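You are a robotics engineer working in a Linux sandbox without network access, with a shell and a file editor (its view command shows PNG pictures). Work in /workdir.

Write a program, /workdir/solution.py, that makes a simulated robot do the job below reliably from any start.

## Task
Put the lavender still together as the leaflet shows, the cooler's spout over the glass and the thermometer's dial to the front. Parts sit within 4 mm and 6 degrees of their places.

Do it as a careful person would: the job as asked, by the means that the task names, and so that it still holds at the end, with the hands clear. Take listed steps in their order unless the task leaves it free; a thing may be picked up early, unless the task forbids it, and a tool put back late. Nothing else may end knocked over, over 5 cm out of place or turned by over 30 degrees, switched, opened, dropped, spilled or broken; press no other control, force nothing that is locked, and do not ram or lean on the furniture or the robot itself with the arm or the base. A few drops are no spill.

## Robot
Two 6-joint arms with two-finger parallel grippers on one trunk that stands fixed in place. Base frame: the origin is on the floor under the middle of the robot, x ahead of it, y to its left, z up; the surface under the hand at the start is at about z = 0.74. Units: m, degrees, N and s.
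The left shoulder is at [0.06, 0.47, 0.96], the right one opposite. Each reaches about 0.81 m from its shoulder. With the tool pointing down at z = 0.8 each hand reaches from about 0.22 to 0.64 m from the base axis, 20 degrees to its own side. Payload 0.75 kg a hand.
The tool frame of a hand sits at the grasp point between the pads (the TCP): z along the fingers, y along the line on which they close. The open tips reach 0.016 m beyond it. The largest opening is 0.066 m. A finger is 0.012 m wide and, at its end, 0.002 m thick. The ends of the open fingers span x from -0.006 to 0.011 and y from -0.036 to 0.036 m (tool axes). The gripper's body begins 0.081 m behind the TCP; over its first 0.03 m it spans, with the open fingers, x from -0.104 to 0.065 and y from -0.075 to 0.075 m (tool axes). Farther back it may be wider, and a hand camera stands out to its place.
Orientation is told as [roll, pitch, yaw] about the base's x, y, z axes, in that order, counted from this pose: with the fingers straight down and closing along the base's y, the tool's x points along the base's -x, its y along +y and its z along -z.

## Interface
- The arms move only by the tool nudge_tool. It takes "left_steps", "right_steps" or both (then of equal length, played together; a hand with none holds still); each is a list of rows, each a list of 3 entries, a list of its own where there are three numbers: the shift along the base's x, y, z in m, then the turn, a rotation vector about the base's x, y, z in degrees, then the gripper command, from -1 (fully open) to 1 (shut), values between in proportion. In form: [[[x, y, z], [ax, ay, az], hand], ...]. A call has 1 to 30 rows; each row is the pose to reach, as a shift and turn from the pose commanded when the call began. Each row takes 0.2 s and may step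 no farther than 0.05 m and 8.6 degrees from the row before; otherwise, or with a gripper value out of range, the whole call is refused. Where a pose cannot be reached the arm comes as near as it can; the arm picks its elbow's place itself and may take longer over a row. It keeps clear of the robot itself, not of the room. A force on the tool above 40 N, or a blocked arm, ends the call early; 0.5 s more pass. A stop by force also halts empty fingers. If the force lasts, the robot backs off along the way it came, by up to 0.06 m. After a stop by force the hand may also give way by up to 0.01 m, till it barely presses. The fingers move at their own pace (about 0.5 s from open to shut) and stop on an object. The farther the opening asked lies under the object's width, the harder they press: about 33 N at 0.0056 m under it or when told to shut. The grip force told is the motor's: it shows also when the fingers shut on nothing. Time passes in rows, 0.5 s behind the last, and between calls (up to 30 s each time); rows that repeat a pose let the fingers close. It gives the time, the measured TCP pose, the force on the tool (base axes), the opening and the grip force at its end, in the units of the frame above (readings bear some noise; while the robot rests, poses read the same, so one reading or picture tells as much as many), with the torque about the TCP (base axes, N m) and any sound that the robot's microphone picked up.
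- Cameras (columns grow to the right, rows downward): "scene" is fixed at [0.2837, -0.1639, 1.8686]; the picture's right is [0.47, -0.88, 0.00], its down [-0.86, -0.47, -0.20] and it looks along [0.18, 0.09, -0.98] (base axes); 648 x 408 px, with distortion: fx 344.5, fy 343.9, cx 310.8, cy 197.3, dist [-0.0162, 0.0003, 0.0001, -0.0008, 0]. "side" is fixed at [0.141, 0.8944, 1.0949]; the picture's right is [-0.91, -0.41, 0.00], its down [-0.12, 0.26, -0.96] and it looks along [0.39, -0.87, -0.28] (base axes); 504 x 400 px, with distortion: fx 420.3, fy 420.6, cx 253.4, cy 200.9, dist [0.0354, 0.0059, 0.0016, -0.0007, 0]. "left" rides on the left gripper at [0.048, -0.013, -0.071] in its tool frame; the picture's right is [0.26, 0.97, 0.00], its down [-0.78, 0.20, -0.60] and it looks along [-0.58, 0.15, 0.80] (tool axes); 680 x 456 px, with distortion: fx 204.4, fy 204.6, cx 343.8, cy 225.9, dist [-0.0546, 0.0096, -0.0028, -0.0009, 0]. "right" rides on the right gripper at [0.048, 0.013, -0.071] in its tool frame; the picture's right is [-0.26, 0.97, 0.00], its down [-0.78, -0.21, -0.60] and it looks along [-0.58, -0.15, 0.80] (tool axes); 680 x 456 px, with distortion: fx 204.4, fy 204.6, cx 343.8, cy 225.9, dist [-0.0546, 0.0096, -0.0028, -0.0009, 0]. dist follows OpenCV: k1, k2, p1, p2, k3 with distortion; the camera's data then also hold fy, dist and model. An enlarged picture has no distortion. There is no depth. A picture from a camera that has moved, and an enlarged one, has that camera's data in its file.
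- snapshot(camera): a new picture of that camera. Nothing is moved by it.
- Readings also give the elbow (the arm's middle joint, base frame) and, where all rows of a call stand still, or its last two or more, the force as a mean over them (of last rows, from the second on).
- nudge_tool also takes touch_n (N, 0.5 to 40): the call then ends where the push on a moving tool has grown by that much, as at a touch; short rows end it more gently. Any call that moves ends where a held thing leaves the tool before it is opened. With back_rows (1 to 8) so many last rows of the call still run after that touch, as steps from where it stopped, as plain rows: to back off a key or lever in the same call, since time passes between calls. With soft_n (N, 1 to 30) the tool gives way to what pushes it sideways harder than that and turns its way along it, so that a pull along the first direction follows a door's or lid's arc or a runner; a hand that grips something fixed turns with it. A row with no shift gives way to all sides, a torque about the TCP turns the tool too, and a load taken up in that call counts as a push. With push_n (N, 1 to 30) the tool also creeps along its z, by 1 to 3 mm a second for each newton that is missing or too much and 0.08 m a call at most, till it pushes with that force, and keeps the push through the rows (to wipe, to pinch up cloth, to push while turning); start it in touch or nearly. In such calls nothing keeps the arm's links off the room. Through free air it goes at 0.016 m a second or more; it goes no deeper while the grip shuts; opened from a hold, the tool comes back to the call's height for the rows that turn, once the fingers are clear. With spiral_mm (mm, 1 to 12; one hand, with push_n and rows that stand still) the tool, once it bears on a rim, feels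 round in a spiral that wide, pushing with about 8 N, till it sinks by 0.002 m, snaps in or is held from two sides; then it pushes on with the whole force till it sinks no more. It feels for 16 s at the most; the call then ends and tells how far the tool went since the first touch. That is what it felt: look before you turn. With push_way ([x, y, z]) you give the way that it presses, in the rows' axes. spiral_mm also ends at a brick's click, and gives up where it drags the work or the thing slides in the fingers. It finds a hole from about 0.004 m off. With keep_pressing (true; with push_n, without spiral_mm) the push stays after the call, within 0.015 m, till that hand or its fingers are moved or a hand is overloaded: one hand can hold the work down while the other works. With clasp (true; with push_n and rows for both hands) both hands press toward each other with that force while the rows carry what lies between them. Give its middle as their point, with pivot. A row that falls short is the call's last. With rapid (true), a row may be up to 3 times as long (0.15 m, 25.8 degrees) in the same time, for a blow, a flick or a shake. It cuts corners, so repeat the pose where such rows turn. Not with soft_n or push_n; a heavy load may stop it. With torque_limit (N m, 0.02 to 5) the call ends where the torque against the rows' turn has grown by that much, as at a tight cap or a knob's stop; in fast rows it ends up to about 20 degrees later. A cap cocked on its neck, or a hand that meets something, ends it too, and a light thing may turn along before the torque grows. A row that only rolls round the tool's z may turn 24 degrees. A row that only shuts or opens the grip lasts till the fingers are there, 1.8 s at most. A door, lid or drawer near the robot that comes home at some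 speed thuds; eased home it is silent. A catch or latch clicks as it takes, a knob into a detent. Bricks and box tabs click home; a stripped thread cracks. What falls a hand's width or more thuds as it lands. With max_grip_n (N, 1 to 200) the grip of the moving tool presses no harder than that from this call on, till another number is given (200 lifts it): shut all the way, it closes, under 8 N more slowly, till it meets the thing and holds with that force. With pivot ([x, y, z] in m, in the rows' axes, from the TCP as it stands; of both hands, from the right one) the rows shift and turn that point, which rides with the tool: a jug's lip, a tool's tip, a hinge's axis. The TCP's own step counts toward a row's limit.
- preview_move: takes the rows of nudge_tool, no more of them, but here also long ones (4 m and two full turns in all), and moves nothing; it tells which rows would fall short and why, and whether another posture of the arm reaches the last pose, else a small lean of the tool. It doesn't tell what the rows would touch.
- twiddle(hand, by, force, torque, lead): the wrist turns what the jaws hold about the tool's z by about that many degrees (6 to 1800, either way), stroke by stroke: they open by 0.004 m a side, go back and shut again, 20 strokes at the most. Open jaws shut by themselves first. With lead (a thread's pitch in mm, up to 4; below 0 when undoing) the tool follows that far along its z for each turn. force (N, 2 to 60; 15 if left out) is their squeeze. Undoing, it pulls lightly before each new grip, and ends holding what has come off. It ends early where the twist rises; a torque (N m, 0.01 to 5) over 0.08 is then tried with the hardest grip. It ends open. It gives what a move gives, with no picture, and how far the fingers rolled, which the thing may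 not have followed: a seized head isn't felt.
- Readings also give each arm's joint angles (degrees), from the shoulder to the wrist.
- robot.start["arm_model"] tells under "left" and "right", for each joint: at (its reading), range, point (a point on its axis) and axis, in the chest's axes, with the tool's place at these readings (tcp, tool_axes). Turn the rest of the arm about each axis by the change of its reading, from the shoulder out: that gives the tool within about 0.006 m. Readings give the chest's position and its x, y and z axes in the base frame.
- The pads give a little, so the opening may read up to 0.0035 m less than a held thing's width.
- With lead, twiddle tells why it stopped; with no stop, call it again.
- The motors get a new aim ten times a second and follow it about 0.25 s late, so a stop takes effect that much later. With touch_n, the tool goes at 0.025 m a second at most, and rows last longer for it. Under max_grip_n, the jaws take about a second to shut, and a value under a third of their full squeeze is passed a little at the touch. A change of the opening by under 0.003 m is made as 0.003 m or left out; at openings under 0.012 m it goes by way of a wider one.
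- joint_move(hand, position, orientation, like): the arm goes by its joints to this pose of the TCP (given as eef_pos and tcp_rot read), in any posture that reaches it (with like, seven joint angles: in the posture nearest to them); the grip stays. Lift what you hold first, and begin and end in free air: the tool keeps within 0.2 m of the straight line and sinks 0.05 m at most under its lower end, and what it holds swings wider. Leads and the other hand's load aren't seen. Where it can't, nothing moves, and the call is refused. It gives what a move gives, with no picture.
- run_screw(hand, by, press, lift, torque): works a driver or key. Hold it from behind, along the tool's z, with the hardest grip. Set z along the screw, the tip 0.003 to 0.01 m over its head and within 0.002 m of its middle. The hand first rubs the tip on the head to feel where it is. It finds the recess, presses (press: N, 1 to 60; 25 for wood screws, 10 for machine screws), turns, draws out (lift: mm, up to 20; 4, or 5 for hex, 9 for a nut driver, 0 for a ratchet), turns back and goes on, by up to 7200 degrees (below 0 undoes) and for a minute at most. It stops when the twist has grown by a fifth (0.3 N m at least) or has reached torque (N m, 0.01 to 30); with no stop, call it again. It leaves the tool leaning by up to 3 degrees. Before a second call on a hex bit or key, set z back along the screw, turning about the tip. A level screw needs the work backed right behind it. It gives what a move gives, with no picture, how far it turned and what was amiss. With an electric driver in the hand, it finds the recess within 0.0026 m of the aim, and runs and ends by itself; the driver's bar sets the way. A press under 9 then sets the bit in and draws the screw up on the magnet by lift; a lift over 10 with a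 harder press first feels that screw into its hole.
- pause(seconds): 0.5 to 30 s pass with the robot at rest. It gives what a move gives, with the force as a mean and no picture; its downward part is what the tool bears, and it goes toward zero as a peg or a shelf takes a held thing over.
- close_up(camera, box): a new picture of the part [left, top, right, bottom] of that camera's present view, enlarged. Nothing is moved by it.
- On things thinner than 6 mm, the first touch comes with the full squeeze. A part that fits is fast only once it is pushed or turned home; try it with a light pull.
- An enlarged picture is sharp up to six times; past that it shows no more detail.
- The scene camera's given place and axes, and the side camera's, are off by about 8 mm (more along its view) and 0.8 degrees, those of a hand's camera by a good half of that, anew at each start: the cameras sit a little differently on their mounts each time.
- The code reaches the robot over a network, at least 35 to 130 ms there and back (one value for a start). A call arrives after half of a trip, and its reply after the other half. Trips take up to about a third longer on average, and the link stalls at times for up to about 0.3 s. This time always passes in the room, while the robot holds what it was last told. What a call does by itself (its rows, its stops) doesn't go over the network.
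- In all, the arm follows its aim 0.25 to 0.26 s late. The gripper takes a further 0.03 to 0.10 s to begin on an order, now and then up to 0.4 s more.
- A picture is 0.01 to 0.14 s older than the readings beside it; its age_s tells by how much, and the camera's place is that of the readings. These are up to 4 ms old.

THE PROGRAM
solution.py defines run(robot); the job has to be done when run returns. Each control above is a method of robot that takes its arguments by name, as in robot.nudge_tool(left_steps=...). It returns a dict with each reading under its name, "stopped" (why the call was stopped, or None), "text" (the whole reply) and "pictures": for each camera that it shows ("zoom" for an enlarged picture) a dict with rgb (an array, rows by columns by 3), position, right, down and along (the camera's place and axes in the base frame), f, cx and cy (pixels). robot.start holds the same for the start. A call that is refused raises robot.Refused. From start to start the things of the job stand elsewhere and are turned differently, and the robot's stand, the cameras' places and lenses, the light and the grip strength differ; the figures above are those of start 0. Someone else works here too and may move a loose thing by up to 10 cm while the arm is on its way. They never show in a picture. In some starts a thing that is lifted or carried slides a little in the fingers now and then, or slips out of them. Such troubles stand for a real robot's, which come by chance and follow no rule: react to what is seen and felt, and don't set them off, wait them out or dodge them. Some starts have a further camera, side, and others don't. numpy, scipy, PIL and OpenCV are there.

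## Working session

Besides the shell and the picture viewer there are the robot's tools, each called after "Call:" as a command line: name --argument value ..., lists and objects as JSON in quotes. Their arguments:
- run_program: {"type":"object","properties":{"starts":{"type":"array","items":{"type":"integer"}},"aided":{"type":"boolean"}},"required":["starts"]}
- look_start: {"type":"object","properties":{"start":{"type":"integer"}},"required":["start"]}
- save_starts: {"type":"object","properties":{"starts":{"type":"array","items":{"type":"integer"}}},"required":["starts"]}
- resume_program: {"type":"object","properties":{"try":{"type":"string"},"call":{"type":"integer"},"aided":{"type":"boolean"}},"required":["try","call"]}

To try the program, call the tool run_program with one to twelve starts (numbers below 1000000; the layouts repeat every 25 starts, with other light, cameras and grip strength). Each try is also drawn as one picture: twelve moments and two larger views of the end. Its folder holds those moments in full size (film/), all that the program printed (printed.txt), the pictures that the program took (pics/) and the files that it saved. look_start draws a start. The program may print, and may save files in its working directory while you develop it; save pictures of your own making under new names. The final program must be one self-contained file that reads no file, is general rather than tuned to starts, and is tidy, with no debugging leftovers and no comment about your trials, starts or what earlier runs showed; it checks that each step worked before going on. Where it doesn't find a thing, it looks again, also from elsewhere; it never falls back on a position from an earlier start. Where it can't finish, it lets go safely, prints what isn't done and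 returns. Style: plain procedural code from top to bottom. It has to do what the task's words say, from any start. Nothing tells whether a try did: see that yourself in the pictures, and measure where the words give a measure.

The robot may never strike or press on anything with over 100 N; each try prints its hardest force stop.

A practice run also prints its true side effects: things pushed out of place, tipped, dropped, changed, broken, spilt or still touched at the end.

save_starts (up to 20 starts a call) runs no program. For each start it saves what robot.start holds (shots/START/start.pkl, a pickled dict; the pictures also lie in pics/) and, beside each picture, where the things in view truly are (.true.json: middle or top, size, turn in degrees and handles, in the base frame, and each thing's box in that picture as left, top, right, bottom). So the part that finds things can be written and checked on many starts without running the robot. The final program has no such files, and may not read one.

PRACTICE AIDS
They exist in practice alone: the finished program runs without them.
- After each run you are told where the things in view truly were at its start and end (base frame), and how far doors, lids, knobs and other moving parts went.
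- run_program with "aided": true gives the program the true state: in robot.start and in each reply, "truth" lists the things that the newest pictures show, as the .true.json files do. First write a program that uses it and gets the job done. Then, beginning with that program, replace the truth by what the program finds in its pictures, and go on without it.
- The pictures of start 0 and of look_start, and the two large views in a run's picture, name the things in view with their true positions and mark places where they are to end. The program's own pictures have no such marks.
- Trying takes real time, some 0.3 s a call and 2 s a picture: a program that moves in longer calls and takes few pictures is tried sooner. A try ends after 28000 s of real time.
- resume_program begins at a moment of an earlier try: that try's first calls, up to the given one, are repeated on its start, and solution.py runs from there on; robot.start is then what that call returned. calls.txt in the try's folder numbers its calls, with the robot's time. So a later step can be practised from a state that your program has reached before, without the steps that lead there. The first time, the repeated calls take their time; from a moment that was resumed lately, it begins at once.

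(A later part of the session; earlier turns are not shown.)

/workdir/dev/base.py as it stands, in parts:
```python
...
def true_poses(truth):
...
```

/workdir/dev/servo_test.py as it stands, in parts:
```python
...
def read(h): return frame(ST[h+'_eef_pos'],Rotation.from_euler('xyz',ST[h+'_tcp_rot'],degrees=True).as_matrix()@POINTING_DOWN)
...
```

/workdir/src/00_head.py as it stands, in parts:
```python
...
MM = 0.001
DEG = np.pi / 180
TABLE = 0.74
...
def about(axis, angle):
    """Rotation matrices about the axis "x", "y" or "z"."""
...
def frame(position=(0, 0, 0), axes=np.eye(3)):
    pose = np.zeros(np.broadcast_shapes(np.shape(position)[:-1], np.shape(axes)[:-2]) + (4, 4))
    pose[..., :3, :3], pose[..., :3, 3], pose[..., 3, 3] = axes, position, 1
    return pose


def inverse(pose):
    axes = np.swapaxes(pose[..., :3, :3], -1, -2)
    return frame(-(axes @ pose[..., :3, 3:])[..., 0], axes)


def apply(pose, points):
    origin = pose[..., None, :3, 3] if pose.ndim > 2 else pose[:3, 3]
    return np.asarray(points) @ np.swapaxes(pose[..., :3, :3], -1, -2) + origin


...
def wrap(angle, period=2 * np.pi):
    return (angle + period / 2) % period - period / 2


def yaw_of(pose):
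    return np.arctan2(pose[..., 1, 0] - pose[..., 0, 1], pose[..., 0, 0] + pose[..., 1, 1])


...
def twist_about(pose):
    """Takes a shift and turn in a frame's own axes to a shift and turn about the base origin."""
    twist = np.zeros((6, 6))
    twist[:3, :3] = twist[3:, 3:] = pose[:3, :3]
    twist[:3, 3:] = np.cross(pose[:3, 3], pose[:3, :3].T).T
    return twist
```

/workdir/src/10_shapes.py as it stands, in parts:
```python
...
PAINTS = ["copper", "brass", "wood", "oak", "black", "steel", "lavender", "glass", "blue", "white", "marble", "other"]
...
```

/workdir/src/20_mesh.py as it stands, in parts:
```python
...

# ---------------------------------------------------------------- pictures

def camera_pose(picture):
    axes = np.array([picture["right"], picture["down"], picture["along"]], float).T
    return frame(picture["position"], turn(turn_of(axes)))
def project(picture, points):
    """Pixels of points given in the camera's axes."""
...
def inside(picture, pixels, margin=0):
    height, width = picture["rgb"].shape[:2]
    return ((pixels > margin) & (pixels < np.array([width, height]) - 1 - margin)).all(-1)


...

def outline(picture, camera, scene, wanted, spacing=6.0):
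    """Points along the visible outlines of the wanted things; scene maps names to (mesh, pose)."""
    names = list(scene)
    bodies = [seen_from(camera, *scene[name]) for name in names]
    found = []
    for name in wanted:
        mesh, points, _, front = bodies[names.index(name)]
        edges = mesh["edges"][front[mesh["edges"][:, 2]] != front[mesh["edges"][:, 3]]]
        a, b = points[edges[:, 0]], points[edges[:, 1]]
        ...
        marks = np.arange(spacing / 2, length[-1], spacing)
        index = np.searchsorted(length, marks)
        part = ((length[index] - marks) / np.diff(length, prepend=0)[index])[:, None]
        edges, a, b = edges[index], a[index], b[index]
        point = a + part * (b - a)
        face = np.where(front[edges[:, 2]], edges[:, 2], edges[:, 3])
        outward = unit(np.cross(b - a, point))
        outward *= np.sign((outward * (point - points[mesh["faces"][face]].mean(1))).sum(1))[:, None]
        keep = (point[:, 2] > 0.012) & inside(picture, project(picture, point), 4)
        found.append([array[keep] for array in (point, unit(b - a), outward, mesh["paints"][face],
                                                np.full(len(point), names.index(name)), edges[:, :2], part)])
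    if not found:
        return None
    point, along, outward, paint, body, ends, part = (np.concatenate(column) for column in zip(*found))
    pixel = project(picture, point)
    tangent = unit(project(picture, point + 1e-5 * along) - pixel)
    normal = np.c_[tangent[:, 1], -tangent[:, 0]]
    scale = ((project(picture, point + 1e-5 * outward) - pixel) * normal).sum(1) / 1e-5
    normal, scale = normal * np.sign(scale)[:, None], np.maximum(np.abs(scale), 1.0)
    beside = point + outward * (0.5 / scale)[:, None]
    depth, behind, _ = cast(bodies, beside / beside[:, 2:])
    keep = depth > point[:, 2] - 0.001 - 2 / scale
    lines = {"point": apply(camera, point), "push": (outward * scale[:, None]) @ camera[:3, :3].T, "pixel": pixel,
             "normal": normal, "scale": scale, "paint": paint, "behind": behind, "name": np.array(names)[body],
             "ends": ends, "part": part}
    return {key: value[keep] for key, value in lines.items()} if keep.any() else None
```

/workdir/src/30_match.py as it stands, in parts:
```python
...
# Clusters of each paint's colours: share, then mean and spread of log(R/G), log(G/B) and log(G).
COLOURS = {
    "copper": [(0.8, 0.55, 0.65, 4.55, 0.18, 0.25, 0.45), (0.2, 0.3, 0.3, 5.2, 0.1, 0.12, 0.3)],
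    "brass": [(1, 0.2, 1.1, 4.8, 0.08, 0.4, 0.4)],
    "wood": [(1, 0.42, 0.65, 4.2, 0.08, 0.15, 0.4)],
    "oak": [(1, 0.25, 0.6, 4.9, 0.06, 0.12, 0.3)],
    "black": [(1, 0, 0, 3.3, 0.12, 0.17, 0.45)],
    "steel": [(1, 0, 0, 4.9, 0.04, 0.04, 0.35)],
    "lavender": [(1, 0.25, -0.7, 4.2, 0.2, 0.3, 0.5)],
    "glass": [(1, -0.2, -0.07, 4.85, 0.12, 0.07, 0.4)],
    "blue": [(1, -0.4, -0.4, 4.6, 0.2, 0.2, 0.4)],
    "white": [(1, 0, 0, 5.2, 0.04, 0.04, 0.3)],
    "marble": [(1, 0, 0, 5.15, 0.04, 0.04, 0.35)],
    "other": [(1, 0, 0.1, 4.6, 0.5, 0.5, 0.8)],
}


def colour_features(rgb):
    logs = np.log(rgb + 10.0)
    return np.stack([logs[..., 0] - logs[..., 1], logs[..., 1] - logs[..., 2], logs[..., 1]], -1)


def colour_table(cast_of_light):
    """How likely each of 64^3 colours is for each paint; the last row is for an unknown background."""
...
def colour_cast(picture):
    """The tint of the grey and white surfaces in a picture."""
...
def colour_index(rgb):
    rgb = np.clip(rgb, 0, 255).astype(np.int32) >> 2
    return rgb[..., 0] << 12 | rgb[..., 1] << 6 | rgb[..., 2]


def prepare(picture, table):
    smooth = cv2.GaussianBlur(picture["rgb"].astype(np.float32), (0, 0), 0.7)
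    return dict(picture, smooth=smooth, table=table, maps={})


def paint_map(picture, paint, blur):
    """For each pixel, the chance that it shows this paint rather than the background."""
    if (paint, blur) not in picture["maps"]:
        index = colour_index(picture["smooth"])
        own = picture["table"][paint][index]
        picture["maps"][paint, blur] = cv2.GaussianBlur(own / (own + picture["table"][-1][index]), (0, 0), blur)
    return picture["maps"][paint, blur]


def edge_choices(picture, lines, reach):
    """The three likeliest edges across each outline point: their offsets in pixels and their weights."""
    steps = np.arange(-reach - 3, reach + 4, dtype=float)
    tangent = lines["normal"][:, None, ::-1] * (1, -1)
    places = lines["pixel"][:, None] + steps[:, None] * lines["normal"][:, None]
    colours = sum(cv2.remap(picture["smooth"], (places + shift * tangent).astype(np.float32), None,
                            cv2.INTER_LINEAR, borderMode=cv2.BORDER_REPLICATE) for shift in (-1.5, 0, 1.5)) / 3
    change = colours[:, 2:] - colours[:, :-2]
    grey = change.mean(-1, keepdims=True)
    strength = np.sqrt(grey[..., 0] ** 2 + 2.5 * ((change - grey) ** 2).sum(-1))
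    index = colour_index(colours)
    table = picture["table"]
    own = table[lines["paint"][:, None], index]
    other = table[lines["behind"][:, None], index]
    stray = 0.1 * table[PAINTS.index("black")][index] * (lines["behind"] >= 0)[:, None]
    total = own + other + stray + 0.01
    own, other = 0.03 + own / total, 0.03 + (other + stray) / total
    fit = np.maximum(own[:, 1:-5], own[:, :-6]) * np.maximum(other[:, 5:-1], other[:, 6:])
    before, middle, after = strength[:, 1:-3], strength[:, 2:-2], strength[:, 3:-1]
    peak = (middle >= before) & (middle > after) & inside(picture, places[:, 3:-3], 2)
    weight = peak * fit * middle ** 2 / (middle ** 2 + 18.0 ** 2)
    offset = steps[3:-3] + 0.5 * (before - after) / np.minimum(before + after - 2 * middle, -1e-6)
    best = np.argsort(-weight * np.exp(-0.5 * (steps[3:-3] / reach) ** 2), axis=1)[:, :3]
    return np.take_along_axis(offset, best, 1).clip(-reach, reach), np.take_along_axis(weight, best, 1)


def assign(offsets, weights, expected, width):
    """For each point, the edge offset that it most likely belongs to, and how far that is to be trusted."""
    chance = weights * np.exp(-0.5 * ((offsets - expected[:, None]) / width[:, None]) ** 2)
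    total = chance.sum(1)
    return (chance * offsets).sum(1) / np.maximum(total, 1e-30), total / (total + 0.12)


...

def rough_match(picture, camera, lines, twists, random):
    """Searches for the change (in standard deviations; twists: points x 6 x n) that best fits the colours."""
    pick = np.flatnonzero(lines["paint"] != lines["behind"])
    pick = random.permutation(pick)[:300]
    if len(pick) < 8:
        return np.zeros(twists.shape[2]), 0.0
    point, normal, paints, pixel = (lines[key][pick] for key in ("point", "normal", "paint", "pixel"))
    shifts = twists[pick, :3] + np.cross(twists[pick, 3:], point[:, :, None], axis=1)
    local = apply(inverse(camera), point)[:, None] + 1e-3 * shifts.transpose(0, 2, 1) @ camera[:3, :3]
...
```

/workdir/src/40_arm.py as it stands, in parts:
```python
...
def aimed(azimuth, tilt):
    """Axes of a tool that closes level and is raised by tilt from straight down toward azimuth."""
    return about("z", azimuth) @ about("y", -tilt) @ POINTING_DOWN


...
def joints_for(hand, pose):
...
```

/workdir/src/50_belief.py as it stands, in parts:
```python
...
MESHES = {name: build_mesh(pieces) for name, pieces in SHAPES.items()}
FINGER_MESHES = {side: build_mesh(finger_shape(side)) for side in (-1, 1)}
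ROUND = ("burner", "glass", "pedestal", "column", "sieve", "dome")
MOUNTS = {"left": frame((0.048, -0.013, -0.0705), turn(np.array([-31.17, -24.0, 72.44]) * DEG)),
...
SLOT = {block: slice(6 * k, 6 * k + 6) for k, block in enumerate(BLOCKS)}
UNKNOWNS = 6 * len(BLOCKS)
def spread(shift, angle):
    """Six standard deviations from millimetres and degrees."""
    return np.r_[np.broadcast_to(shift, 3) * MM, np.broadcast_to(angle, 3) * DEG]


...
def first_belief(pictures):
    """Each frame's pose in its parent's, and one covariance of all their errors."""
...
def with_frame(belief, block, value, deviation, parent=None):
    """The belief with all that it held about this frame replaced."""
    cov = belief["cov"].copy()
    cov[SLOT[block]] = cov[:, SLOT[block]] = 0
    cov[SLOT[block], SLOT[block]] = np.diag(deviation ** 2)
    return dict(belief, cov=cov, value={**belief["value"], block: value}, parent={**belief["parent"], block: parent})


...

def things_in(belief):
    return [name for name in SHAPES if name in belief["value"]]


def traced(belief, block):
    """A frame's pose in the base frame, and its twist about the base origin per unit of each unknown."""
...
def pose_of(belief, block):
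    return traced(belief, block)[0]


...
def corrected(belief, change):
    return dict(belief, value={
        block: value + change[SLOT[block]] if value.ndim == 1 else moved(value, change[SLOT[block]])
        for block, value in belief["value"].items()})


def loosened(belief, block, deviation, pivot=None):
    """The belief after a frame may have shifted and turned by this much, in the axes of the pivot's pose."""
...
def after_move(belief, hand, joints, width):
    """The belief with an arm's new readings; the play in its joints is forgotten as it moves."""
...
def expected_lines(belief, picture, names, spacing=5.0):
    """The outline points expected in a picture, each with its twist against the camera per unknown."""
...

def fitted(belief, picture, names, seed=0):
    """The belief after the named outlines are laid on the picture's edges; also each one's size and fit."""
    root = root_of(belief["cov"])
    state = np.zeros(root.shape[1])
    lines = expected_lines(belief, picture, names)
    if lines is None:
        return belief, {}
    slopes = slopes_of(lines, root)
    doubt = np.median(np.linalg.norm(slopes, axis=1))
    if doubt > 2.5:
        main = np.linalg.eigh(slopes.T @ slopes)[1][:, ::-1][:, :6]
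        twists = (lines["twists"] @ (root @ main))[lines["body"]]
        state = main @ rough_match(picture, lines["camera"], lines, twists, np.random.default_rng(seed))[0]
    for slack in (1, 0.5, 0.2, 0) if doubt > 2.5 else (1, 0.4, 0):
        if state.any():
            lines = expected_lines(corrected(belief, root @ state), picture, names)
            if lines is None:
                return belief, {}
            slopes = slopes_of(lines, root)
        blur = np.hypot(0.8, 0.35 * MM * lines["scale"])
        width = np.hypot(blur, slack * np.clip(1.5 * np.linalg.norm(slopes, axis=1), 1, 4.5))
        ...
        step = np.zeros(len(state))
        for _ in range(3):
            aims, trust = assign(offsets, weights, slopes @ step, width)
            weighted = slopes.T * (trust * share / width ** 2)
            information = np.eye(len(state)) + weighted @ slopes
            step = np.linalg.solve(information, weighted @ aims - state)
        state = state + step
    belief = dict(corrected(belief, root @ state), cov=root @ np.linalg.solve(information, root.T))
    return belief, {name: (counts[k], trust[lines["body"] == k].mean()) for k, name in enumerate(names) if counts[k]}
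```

View /workdir/v/a.png

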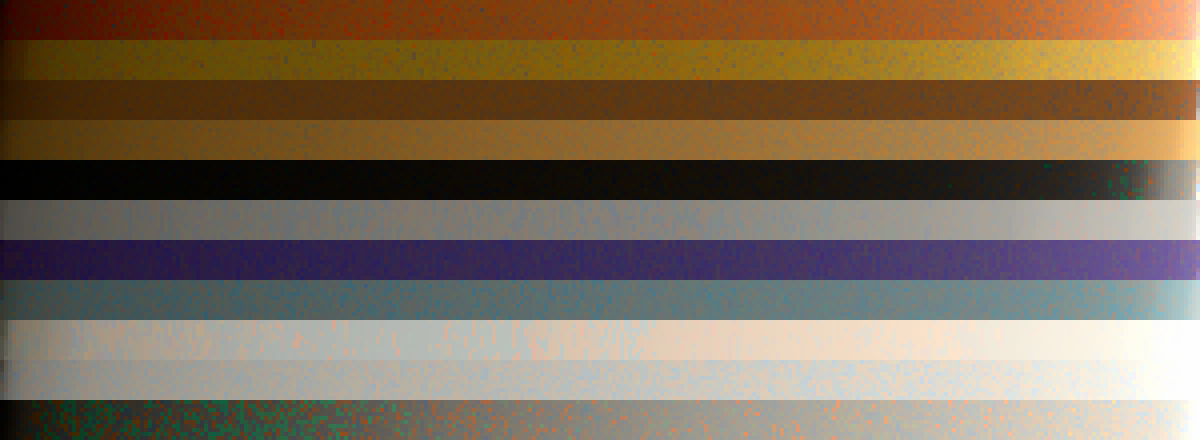

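```bash
cd /workdir && python3 - <<'E'
import re
s=open('src/30_match.py').read()
a=s.index('COLOURS = {');b=s.index('def colour_features')
s=s[:a]+'''COLOURS = {
    "copper": [(0.32, 0.53, 0.75, 4.54, 0.06, 0.17, 0.26), (0.3, 0.6, 1.08, 4.27, 0.07, 0.21, 0.24),
               (0.13, 0.89, 1.21, 3.8, 0.16, 0.25, 0.3), (0.17, 0.38, 0.35, 4.93, 0.1, 0.14, 0.3),
               (0.08, 1.17, 0.75, 3.19, 0.2, 0.25, 0.3)],
    "brass": [(0.38, 0.23, 1.13, 4.74, 0.05, 0.25, 0.28), (0.34, 0.26, 1.54, 4.51, 0.05, 0.21, 0.25),
              (0.24, 0.17, 0.6, 5.1, 0.06, 0.2, 0.28), (0.04, 0.48, 1.28, 3.81, 0.11, 0.27, 0.35)],
    "wood": [(0.52, 0.41, 0.69, 4.27, 0.04, 0.14, 0.25), (0.38, 0.44, 0.96, 4.0, 0.04, 0.16, 0.28),
             (0.1, 0.33, 0.37, 4.49, 0.06, 0.12, 0.26)],
    "oak": [(0.58, 0.25, 0.5, 4.9, 0.04, 0.1, 0.25), (0.42, 0.3, 0.82, 4.47, 0.04, 0.19, 0.27)],
    "black": [(0.69, 0.08, 0.15, 3.04, 0.13, 0.18, 0.38), (0.31, 0.02, 0.01, 3.7, 0.08, 0.09, 0.5)],
    "steel": [(1, 0, 0, 4.9, 0.035, 0.04, 0.3)],
    "lavender": [(0.58, 0.18, -0.52, 4.23, 0.06, 0.15, 0.3), (0.42, 0.28, -0.76, 3.74, 0.08, 0.12, 0.3)],
    "glass": [(0.75, -0.15, -0.04, 4.82, 0.07, 0.05, 0.3), (0.25, -0.32, -0.1, 4.81, 0.08, 0.05, 0.3)],
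    "blue": [(1, -0.4, -0.4, 4.6, 0.2, 0.2, 0.4)],
    "white": [(1, 0.01, 0.01, 5.3, 0.04, 0.04, 0.25)],
    "marble": [(1, 0, 0, 5.2, 0.035, 0.04, 0.32)],
    "other": [(0.8, 0, 0.1, 4.6, 0.5, 0.5, 0.8), (0.2, -0.86, 0.29, 4.54, 0.32, 0.09, 0.3)],
}


'''+s[b:]
a=s.index('def paint_map');b=s.index('def edge_choices')
s=s[:a]+'''def paint_map(picture, paint, blur):
    """For each pixel, the chance that it shows this paint rather than another or the background."""
    if (paint, blur) not in picture["maps"]:
        colours = picture["table"][:, colour_index(picture["smooth"])]
        rivals = colours[-1] + 0.25 * (colours[:PAINTS.index("white")].sum(0) - colours[paint]).clip(0)
        picture["maps"][paint, blur] = cv2.GaussianBlur(colours[paint] / (colours[paint] + rivals), (0, 0), blur)
    return picture["maps"][paint, blur]


def contrast(picture, lines, places, blur):
    """How much more of its paint an outline has inside than outside at each trial (places: points x trials x 2)."""
    places, scores = places.astype(np.float32), 0
    for paint in np.unique(lines["paint"]):
        rows = lines["paint"] == paint
        step = ((1 + blur) * lines["normal"][rows, None]).astype(np.float32)
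        within, beyond = (cv2.remap(paint_map(picture, paint, blur), places[rows] + side * step, None,
                                    cv2.INTER_LINEAR, borderMode=cv2.BORDER_REPLICATE) for side in (-1, 1))
        scores += (within - beyond).sum(0)
    return scores / len(places)


def telling_points(lines, count):
    """An even sample of the outline points that have another paint behind them."""
    pick = np.flatnonzero(lines["paint"] != lines["behind"])
    return pick[np.unique(np.linspace(0, len(pick) - 1, count).astype(int))] if len(pick) else pick


'''+s[b:]
a=s.index('def rough_match')
s=s[:a]+'''def rough_match(picture, lines, twists):
    """Searches for the change (in standard deviations; twists: points x 6 x n) that best fits the colours."""
    pick, count = telling_points(lines, 250), twists.shape[2]
    if len(pick) < 8:
        return np.zeros(count)
    camera, random = lines["camera"], np.random.default_rng(0)
    lines = {key: lines[key][pick] for key in ("point", "normal", "paint", "pixel")}
    shifts = twists[pick, :3] + np.cross(twists[pick, 3:], lines["point"][:, :, None], axis=1)
    local = apply(inverse(camera), lines["point"])[:, None] + 1e-3 * shifts.transpose(0, 2, 1) @ camera[:3, :3]
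    flow = (project(picture, local) - lines["pixel"][:, None]) / 1e-3
    size = np.sqrt((flow ** 2).sum((1, 2)).mean())
    elite, root = np.zeros((1, count)), np.eye(count) * 1.3
    for stage, tries in enumerate((2500, 800, 600, 500, 400)):
        blur = float(np.clip(np.round(size * 0.25 / 1.7 ** stage), 1, 6))
        trials = elite[random.integers(len(elite), size=tries)] + random.standard_normal((tries, count)) @ root
        trials[:len(elite)] = elite
        scores = contrast(picture, lines, lines["pixel"][:, None] + trials @ flow, blur)
        elite = trials[np.argsort(0.0025 * (trials ** 2).sum(1) - scores)[:25]]
        values, axes = np.linalg.eigh(np.cov(elite.T).reshape(count, count) * 0.5 + root.T @ root * 0.03)
        root = (axes * np.sqrt(values)).T
    return elite[0]
'''
open('src/30_match.py','w').write(s)
s=open('src/50_belief.py').read()
s=s.replace('def fitted(belief, picture, names, seed=0):','def fitted(belief, picture, names):')
s=s.replace('rough_match(picture, lines["camera"], lines, twists, np.random.default_rng(seed))[0]','rough_match(picture, lines, twists)')
s=s.replace('''    return belief, {name: (counts[k], trust[lines["body"] == k].mean()) for k, name in enumerate(names) if counts[k]}
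''','''    telling = [(lines["body"] == body) & (lines["paint"] != lines["behind"]) for body in range(len(names))]
    return belief, {name: (rows.sum(), trust[rows].mean()) for name, rows in zip(names, telling) if rows.any()}
''')
s+='''

# ---------------------------------------------------------------- finding things

WORK_AREA = np.array([(0.2, -0.68), (0.88, 0.68)])
ALIKE_TURNS = {"pot": 2, "stove": 6}


def best_places(belief, picture, name, attitudes):
    """Poses at which this thing, resting in one of these attitudes, best fits the picture's colours."""
    camera, mesh = pose_of(belief, picture["camera"] + " camera"), MESHES[name]
    cell = np.clip(0.15 * (camera[2, 3] - TABLE), 0.08, 0.16)
    steps = np.arange(-cell / 2, cell / 2, 0.006)
    shifts = np.stack(np.meshgrid(steps, steps, 0), -1).reshape(-1, 3)
    main_paint = np.bincount(mesh["paints"], mesh["areas"] * (mesh["paints"] != PAINTS.index("steel"))).argmax()
    found = []
    for x in np.arange(WORK_AREA[0, 0] + cell / 2, WORK_AREA[1, 0], cell):
        for y in np.arange(WORK_AREA[0, 1] + cell / 2, WORK_AREA[1, 1], cell):
            local = apply(inverse(camera), shifts * 1.5 + (x, y, TABLE + 0.03))
            pixels = project(picture, local)[local[:, 2] > 0.05]
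            columns, rows = pixels[inside(picture, pixels)].astype(int).T
            if paint_map(picture, main_paint, 2.0)[rows, columns].max(initial=0) < 0.3:
                continue
            for attitude in attitudes:
                pose = frame((x, y, TABLE)) @ attitude
                lines = outline(dict(picture, unbounded=True), camera, {name: (mesh, pose)}, [name], 3.0)
                if lines is None or len(telling_points(lines, 80)) < 8:
                    continue
                lines = {key: value[telling_points(lines, 80)] for key, value in lines.items()}
                places = project(picture, apply(inverse(camera), lines["point"])[:, None] + shifts @ camera[:3, :3])
                blur = float(np.clip(np.round(0.003 * np.median(lines["scale"])), 1, 6))
                scores = contrast(picture, lines, places, blur)
                for _ in range(2):
                    best = scores.argmax()
                    found.append((scores[best], frame(shifts[best]) @ pose))
                    scores[np.linalg.norm(shifts - shifts[best], axis=1) < 0.03] = -1
    return [(score, pose) for score, pose in sorted(found, key=lambda entry: -entry[0]) if score > 0.08]


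def overlaps(belief, name, pose):
    """Whether a thing at this pose would stand in another."""
    points = apply(pose, CLOUDS[name])
    for other in things_in(belief):
        local = apply(inverse(pose_of(belief, other)), points)
        low, high = CLOUDS[other].min(0), CLOUDS[other].max(0)
        if other != name and ((local > low) & (local < high - (0, 0, 0.004))).all(1).mean() > 0.3:
            return True
    return False


def with_sighting(belief, picture, name, pose):
    """The belief with a thing added where this camera sees it, so as wrongly placed as the camera is."""
    belief = with_frame(belief, name, pose, np.zeros(6))
    belief = loosened(belief, name, spread((5, 5, 0.1), (0.05, 0.05, 4)), frame(middle_of(name, pose)))
    camera, twists = traced(belief, picture["camera"] + " camera")
    ray, drift = pose[:3, 3] - camera[:3, 3], twists[:3] + np.cross(twists[3:].T, pose[:3, 3]).T
    mixing = np.eye(UNKNOWNS)
    mixing[SLOT[name]] += np.r_[pose[:3, :3].T @ (drift - np.outer(ray / ray[2], drift[2])),
                                np.outer(pose[2, :3], twists[5]) * (name not in ROUND)]
    return dict(belief, cov=mixing @ belief["cov"] @ mixing.T)


def best_turned(belief, picture, name):
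    """The belief with a nearly round thing turned about its axis to where its small features fit best."""
    best, best_belief = -np.inf, belief
    for angle in np.arange(0, 360 / ALIKE_TURNS.get(name, 1), 6) * DEG:
        trial = corrected(belief, np.eye(UNKNOWNS)[SLOT[name]][5] * angle)
        lines = expected_lines(trial, picture, [name], 2.5)
        if lines is None:
            continue
        width = np.hypot(1, 1.2 * MM * lines["scale"])
        trust = assign(*edge_choices(picture, lines, 6), np.zeros(len(width)), width)[1]
        if (trust - 0.3).sum() > best:
            best, best_belief = (trust - 0.3).sum(), with_turn(belief, name, angle)
    return best_belief


def with_turn(belief, name, angle):
    turned = frame(axes=about("z", angle))
    mixing = np.eye(UNKNOWNS)
    mixing[SLOT[name], SLOT[name]] = twist_about(inverse(turned))
    return dict(belief, cov=mixing @ belief["cov"] @ mixing.T,
                value={**belief["value"], name: belief["value"][name] @ turned})
'''
s=s.replace('''        trial = corrected(belief, np.eye(UNKNOWNS)[SLOT[name]][5] * angle)
''','''        trial = with_turn(belief, name, angle)
''').replace('(trust - 0.3).sum(), with_turn(belief, name, angle)','(trust - 0.3).sum(), trial')
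s=s.replace('''ROUND = (''','''CLOUDS = {name: surface_points(mesh) for name, mesh in MESHES.items()}
ROUND = (''')
s=s.replace('''def things_in(belief):''','''def middle_of(name, pose):
    return apply(pose, (CLOUDS[name].min(0) + CLOUDS[name].max(0)) / 2)


def things_in(belief):''')
open('src/50_belief.py','w').write(s)
s=open('src/20_mesh.py').read()
s=s.replace('''

# ---------------------------------------------------------------- pictures
''','''

def surface_points(mesh, spacing=0.004):
    """Points spread evenly over a mesh."""
    random = np.random.default_rng(0)
    count = int(8 * mesh["areas"].sum() / spacing ** 2)
    quads = mesh["points"][mesh["faces"][random.choice(len(mesh["areas"]), count, p=mesh["areas"] / mesh["areas"].sum())]]
    u, v = random.random((2, count, 1))
    points = (quads[:, 0] * (1 - u) + quads[:, 1] * u) * (1 - v) + (quads[:, 3] * (1 - u) + quads[:, 2] * u) * v
    points = np.r_[mesh["points"], points]
    return points[np.unique(np.floor(points / spacing), axis=0, return_index=True)[1]]


# ---------------------------------------------------------------- pictures
''')
s=s.replace('''        keep = (point[:, 2] > 0.012) & inside(picture, project(picture, point), 4)''','''        keep = (point[:, 2] > 0.012) & inside(picture, project(picture, point), margin)''')
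s=s.replace('def outline(picture, camera, scene, wanted, spacing=6.0):','def outline(picture, camera, scene, wanted, spacing, margin=4):')
s=s.replace(''',
                                                np.full(len(point), names.index(name)), edges[:, :2], part)])''',''',
                                                np.full(len(point), names.index(name)))])''')
s=s.replace('point, along, outward, paint, body, ends, part = ','point, along, outward, paint, body = ')
s=s.replace(''', "name": np.array(names)[body],
             "ends": ends, "part": part}''',''', "name": np.array(names)[body]}''')
open('src/20_mesh.py','w').write(s)
s=open('src/50_belief.py').read()
s=s.replace('outline(dict(picture, unbounded=True), camera, {name: (mesh, pose)}, [name], 3.0)','outline(picture, camera, {name: (mesh, pose)}, [name], 3.0, -150)')
open('src/50_belief.py','w').write(s)
E
cat > dev/t_find.py <<'E'
exec(open('dev/t_fit.py').read().split("if __name__")[0])
ORDER=['board','rest','pot','bucket','dome','stove','pedestal','coil','column','burner','sieve','glass']
for s in [int(a) for a in sys.argv[1:]]:
    D=pickle.load(open(f'runs/013_start{s}/data.pkl','rb'));T=true_poses({t['name']:t for t in D['truth']});T['board']=frame([.5124,0,TABLE])
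    b=first_belief(D['start'])
    for h,k in (('left',1),('right',-1)): b=after_move(b,h,joints_for(h,frame([.15,k*.25,1.15],aimed(-k*70*DEG,0))),.066)
    tab=colour_table(colour_cast(D['full']));Z=[prepare(dict(P,camera='scene'),tab) for P in D['zoom']];P=Z[0]
    for n in ORDER:
        t=time.time();att=[frame(axes=about('z',a*DEG))@frame(-middle_of(n,np.eye(4))*(1,1,0)) for a in range(0,360,10)] if n in('board','rest') else [frame()]
        C=best_places(b,P,n,att);t1=time.time()-t;res=[]
        for sc,pose in C:
            if len(res)==4: break
            if overlaps(b,n,pose) or any(np.abs(pose-r[3]).max()<.025 for r in res): continue
            b2,q=fitted(with_sighting(b,P,n,pose),P,[n]);res.append((q.get(n,(0,0))[1],sc,b2,pose))
        res.sort(key=lambda r:-r[0]-r[1]);b=res[0][2];p=pose_of(b,n);Pz=Z[1 if p[1,3]<-.14 else 3 if p[1,3]>.14 else 2]
        if n in('pot','bucket','stove','coil'):
            b=fitted(b,Pz,[n])[0];b=loosened(best_turned(b,Pz,n),n,spread(0,(0,0,4)))
        b,q=fitted(b,Pz,[n])
        if n=='rest':
            for m in ('pipe','dial'): b=with_frame(b,m,frame((0,.046*(m=='dial'),0)),spread((.7,.7,.1),(.3,.3,.3 if m=='pipe' else 3)),'rest')
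            b,q=fitted(b,Pz,['rest','pipe','dial'])
        p=pose_of(b,n)
        print(s,n,'%.1fs %.1fs'%(t1,time.time()-t),' '.join('%.2f/%.2f'%r[:2] for r in res),'|',{k:(int(v[0]),round(float(v[1]),2)) for k,v in q.items()},(p[:2,3]-T[n][:2,3])/MM if n in T else '', '' if n in ROUND or n not in T else round(wrap(yaw_of(p)-yaw_of(T[n]),2*np.pi/ALIKE_TURNS.get(n,1))/DEG,1),flush=True)
E
(python3 dev/t_find.py 0 1 2 > /tmp/a.txt & python3 dev/t_find.py 3 5 6 > /tmp/b.txt; wait); cat /tmp/a.txt /tmp/b.txt
```

```text
0 board 5.5s 5.6s 0.60/0.37 0.37/0.30 0.22/0.19 0.21/0.20 | {'board': (308, 0.74)} [-4.02 -1.19] -0.4
0 rest 4.2s 4.3s 0.81/0.65 0.75/0.62 0.56/0.50 0.53/0.49 | {'rest': (58, 0.88), 'pipe': (64, 0.76), 'dial': (17, 0.88)} [-5.23 -2.81] -0.8
0 pot 0.2s 0.5s 0.54/0.40 0.22/0.20 0.18/0.12 0.13/0.13 | {'pot': (69, 0.82)} [ 0.65 -1.46] -0.5
0 bucket 0.1s 0.8s 0.66/0.43 0.39/0.15 0.25/0.15 0.16/0.10 | {'bucket': (65, 0.63)} [-1.52 -1.7 ] 0.5
0 dome 0.1s 0.2s 0.63/0.47 0.45/0.13 0.27/0.20 0.28/0.14 | {'dome': (44, 0.65)} [ 3.39 -2.21] 
0 stove 0.1s 0.4s 0.83/0.47 0.40/0.11 | {'stove': (110, 0.86)} [ 8.34 -0.55] -0.4
0 pedestal 0.1s 0.3s 0.89/0.76 0.62/0.37 0.71/0.21 0.63/0.25 | {'pedestal': (25, 0.89)} [-1.05 -1.05] 
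0 coil 0.1s 1.1s 0.81/0.54 0.53/0.42 0.36/0.20 0.20/0.15 | {'coil': (56, 0.86)} [-1.45  1.01] 28.6
0 column 0.1s 0.3s 0.58/0.42 0.35/0.11 0.27/0.14 0.16/0.10 | {'column': (61, 0.58)} [ 7.16 -1.  ] 
0 burner 0.1s 0.2s 0.78/0.68 0.01/0.13 | {'burner': (23, 0.87)} [ 7.76 -2.94] 
0 sieve 0.1s 0.1s 0.54/0.20 | {'sieve': (39, 0.53)} [-2.67 -1.09] 
0 glass 0.1s 0.2s 0.55/0.30 | {'glass': (48, 0.64)} [-1.1  -3.21] 
1 board 5.4s 5.5s 0.65/0.34 0.39/0.29 0.25/0.18 0.25/0.18 | {'board': (314, 0.77)} [-29.58  -9.06] 0.2
1 rest 4.1s 4.2s 0.80/0.65 0.67/0.51 0.51/0.45 0.47/0.42 | {'rest': (66, 0.88), 'pipe': (69, 0.74), 'dial': (20, 0.85)} [-12.96  -1.56] 0.3
1 pot 0.2s 0.5s 0.53/0.42 0.40/0.29 0.39/0.14 0.14/0.13 | {'pot': (69, 0.82)} [-8.88 -0.68] 0.5
1 bucket 0.1s 0.8s 0.57/0.37 0.43/0.19 0.26/0.12 0.23/0.11 | {'bucket': (83, 0.55)} [-0.92  4.59] 0.2
1 dome 0.1s 0.2s 0.67/0.43 0.31/0.20 0.26/0.17 0.19/0.14 | {'dome': (45, 0.65)} [-3.43  6.6 ] 
1 stove 0.1s 0.3s 0.60/0.12 0.09/0.08 | {'stove': (97, 0.78)} [-5.85  5.96] -0.8
1 pedestal 0.1s 0.2s 0.89/0.76 0.73/0.26 0.59/0.27 0.39/0.23 | {'pedestal': (29, 0.89)} [-0.98  5.21] 
1 coil 0.1s 1.2s 0.84/0.63 0.64/0.51 0.35/0.21 0.34/0.19 | {'coil': (52, 0.87)} [-3.19  3.49] -51.5
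1 column 0.1s 0.3s 0.67/0.42 0.34/0.10 0.27/0.13 0.14/0.12 | {'column': (59, 0.67)} [-6.49  5.71] 
1 burner 0.1s 0.2s 0.79/0.64 0.88/0.16 0.35/0.14 0.22/0.17 | {'burner': (23, 0.86)} [-6.34  5.91] 
1 sieve 0.1s 0.2s 0.60/0.34 0.25/0.08 | {'sieve': (40, 0.64)} [-2.61  2.97] 
1 glass 0.1s 0.2s 0.62/0.36 0.16/0.11 | {'glass': (51, 0.61)} [-2.19  3.22] 
2 board 5.0s 5.4s 0.82/0.35 0.41/0.25 0.27/0.15 0.23/0.17 | {'board': (337, 0.84)} [-18.01  11.2 ] 0.0
2 rest 3.6s 3.8s 0.78/0.63 0.72/0.56 0.54/0.46 0.53/0.44 | {'rest': (68, 0.88), 'pipe': (70, 0.78), 'dial': (18, 0.86)} [-9.94  1.67] 0.1
2 pot 0.2s 0.6s 0.53/0.38 0.24/0.20 0.14/0.13 0.13/0.12 | {'pot': (77, 0.81)} [-8.64 -1.89] 0.2
2 bucket 0.1s 0.9s 0.60/0.36 0.36/0.15 0.28/0.09 0.15/0.11 | {'bucket': (77, 0.59)} [-4.44 -1.09] 1.8
2 dome 0.1s 0.3s 0.62/0.45 0.24/0.17 0.24/0.14 0.17/0.10 | {'dome': (49, 0.66)} [-5.14 -0.24] 
2 stove 0.2s 0.4s 0.76/0.26 0.13/0.08 | {'stove': (136, 0.85)} [-6.07 -1.33] 0.6
2 pedestal 0.1s 0.4s 0.89/0.74 0.88/0.19 0.77/0.23 0.62/0.26 | {'pedestal': (29, 0.89)} [-2.51 -0.29] 
2 coil 0.1s 1.2s 0.83/0.48 0.47/0.38 0.29/0.14 0.22/0.14 | {'coil': (57, 0.84)} [-2.77 -1.04] -24.7
2 column 0.1s 0.3s 0.59/0.33 0.29/0.09 0.24/0.11 0.22/0.08 | {'column': (69, 0.6)} [-6.33 -0.7 ] 
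2 burner 0.1s 0.3s 0.76/0.64 0.17/0.11 0.15/0.12 0.02/0.13 | {'burner': (25, 0.81)} [-6.35  0.  ] 
2 sieve 0.1s 0.2s 0.53/0.19 | {'sieve': (45, 0.55)} [-0.66 -2.34] 
2 glass 0.1s 0.1s 0.59/0.26 | {'glass': (55, 0.61)} [ 0.11 -0.64] 
3 board 4.9s 5.0s 0.71/0.32 0.67/0.18 0.41/0.28 0.27/0.18 | {'board': (307, 0.81)} [ -7.85 -14.71] -0.4
3 rest 4.0s 4.2s 0.86/0.80 0.87/0.76 0.67/0.59 0.65/0.61 | {'rest': (64, 0.85), 'pipe': (62, 0.46), 'dial': (9, 0.1)} [  74.44 -119.6 ] 179.8
3 pot 0.2s 0.6s 0.56/0.40 0.29/0.21 0.16/0.13 0.16/0.13 | {'pot': (64, 0.84)} [12.94  2.43] -0.6
3 bucket 0.1s 0.8s 0.54/0.33 0.55/0.19 0.20/0.12 0.16/0.10 | {'bucket': (73, 0.58)} [ 2.38 -1.56] 0.7
3 dome 0.1s 0.3s 0.65/0.48 0.35/0.23 0.25/0.16 0.20/0.12 | {'dome': (43, 0.63)} [ 8.51 -1.18] 
3 stove 0.1s 0.3s 0.75/0.29 | {'stove': (104, 0.84)} [6.71 1.63] -0.5
3 pedestal 0.1s 0.3s 0.89/0.80 0.68/0.30 0.68/0.29 0.32/0.24 | {'pedestal': (26, 0.89)} [0.12 0.45] 
3 coil 0.2s 1.2s 0.81/0.66 0.59/0.45 0.37/0.16 0.08/0.16 | {'coil': (47, 0.81)} [1.84 2.72] -79.3
3 column 0.1s 0.3s 0.67/0.38 0.39/0.12 0.33/0.10 0.10/0.09 | {'column': (55, 0.61)} [6.57 0.89] 
3 burner 0.1s 0.3s 0.74/0.71 0.54/0.19 0.18/0.17 0.19/0.16 | {'burner': (20, 0.84)} [7.27 0.66] 
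3 sieve 0.1s 0.1s 0.55/0.20 | {'sieve': (41, 0.55)} [1.46 1.  ] 
3 glass 0.1s 0.2s 0.59/0.33 0.17/0.09 | {'glass': (49, 0.61)} [ 2.   -0.93] 
5 board 5.1s 5.5s 0.83/0.36 0.41/0.28 0.31/0.17 0.29/0.17 | {'board': (319, 0.85)} [-16.57   9.44] 0.3
5 rest 3.8s 4.0s 0.72/0.38 0.74/0.30 0.68/0.35 0.48/0.30 | {'rest': (50, 0.89), 'pipe': (63, 0.7), 'dial': (19, 0.75)} [-5.63  5.65] 0.7
5 pot 0.1s 0.5s 0.58/0.39 0.21/0.18 0.17/0.13 0.19/0.11 | {'pot': (69, 0.82)} [-3.4 11.4] 0.1
5 bucket 0.1s 0.7s 0.62/0.38 0.47/0.17 0.18/0.09 0.15/0.10 | {'bucket': (71, 0.6)} [-3.67 13.15] 1.9
5 dome 0.1s 0.3s 0.60/0.44 0.31/0.18 0.26/0.16 0.23/0.10 | {'dome': (47, 0.61)} [-3.64 14.53] 
5 stove 0.1s 0.3s 0.75/0.23 | {'stove': (113, 0.83)} [-3.35 10.7 ] -0.1
5 pedestal 0.1s 0.2s 0.89/0.80 0.68/0.27 0.68/0.25 0.47/0.22 | {'pedestal': (27, 0.89)} [-2.52 10.54] 
5 coil 0.2s 1.1s 0.82/0.64 0.53/0.42 0.30/0.16 0.27/0.19 | {'coil': (58, 0.82)} [-2.57 10.65] 37.8
5 column 0.1s 0.3s 0.64/0.38 0.20/0.09 0.12/0.09 0.09/0.09 | {'column': (64, 0.64)} [-2.13 11.33] 
5 burner 0.1s 0.3s 0.73/0.69 0.40/0.17 0.35/0.13 0.11/0.13 | {'burner': (24, 0.88)} [-1.78 11.1 ] 
5 sieve 0.1s 0.1s 0.54/0.24 | {'sieve': (42, 0.55)} [-1.03 10.04] 
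5 glass 0.1s 0.2s 0.56/0.31 | {'glass': (52, 0.58)} [ 0.01 10.78] 
6 board 5.8s 6.1s 0.65/0.40 0.38/0.30 0.24/0.18 0.23/0.19 | {'board': (326, 0.71)} [4.91 7.27] 0.6
6 rest 4.5s 4.6s 0.80/0.57 0.71/0.55 0.59/0.44 0.53/0.43 | {'rest': (65, 0.88), 'pipe': (67, 0.8), 'dial': (19, 0.83)} [-2.52  3.86] 1.1
6 pot 0.2s 0.6s 0.52/0.38 0.19/0.18 0.17/0.12 0.15/0.12 | {'pot': (74, 0.79)} [-15.21  -0.58] 0.7
6 bucket 0.1s 0.8s 0.61/0.34 0.37/0.13 0.24/0.15 0.21/0.10 | {'bucket': (52, 0.59)} [-8.62 -0.47] -6.7
6 dome 0.1s 0.3s 0.62/0.45 0.34/0.17 0.29/0.20 0.29/0.13 | {'dome': (48, 0.64)} [-13.49   3.09] 
6 stove 0.1s 0.4s 0.84/0.46 0.19/0.09 0.15/0.11 0.11/0.09 | {'stove': (125, 0.85)} [-14.93   0.04] 1.1
6 pedestal 0.1s 0.3s 0.89/0.77 0.63/0.27 0.57/0.24 0.28/0.22 | {'pedestal': (26, 0.89)} [-5.85  2.65] 
6 coil 0.2s 1.1s 0.85/0.62 0.51/0.41 0.29/0.18 0.28/0.18 | {'coil': (57, 0.81)} [-2.04 -2.47] 46.1
6 column 0.1s 0.3s 0.60/0.39 0.27/0.14 0.24/0.12 0.19/0.12 | {'column': (63, 0.57)} [-11.81   1.68] 
6 burner 0.1s 0.3s 0.77/0.66 0.37/0.14 0.32/0.16 0.09/0.16 | {'burner': (24, 0.86)} [-12.45   1.49] 
6 sieve 0.1s 0.2s 0.61/0.28 0.18/0.09 0.14/0.10 | {'sieve': (43, 0.57)} [-0.03 -1.32] 
6 glass 0.1s 0.2s 0.58/0.24 | {'glass': (52, 0.6)} [1.18 1.36] 
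```

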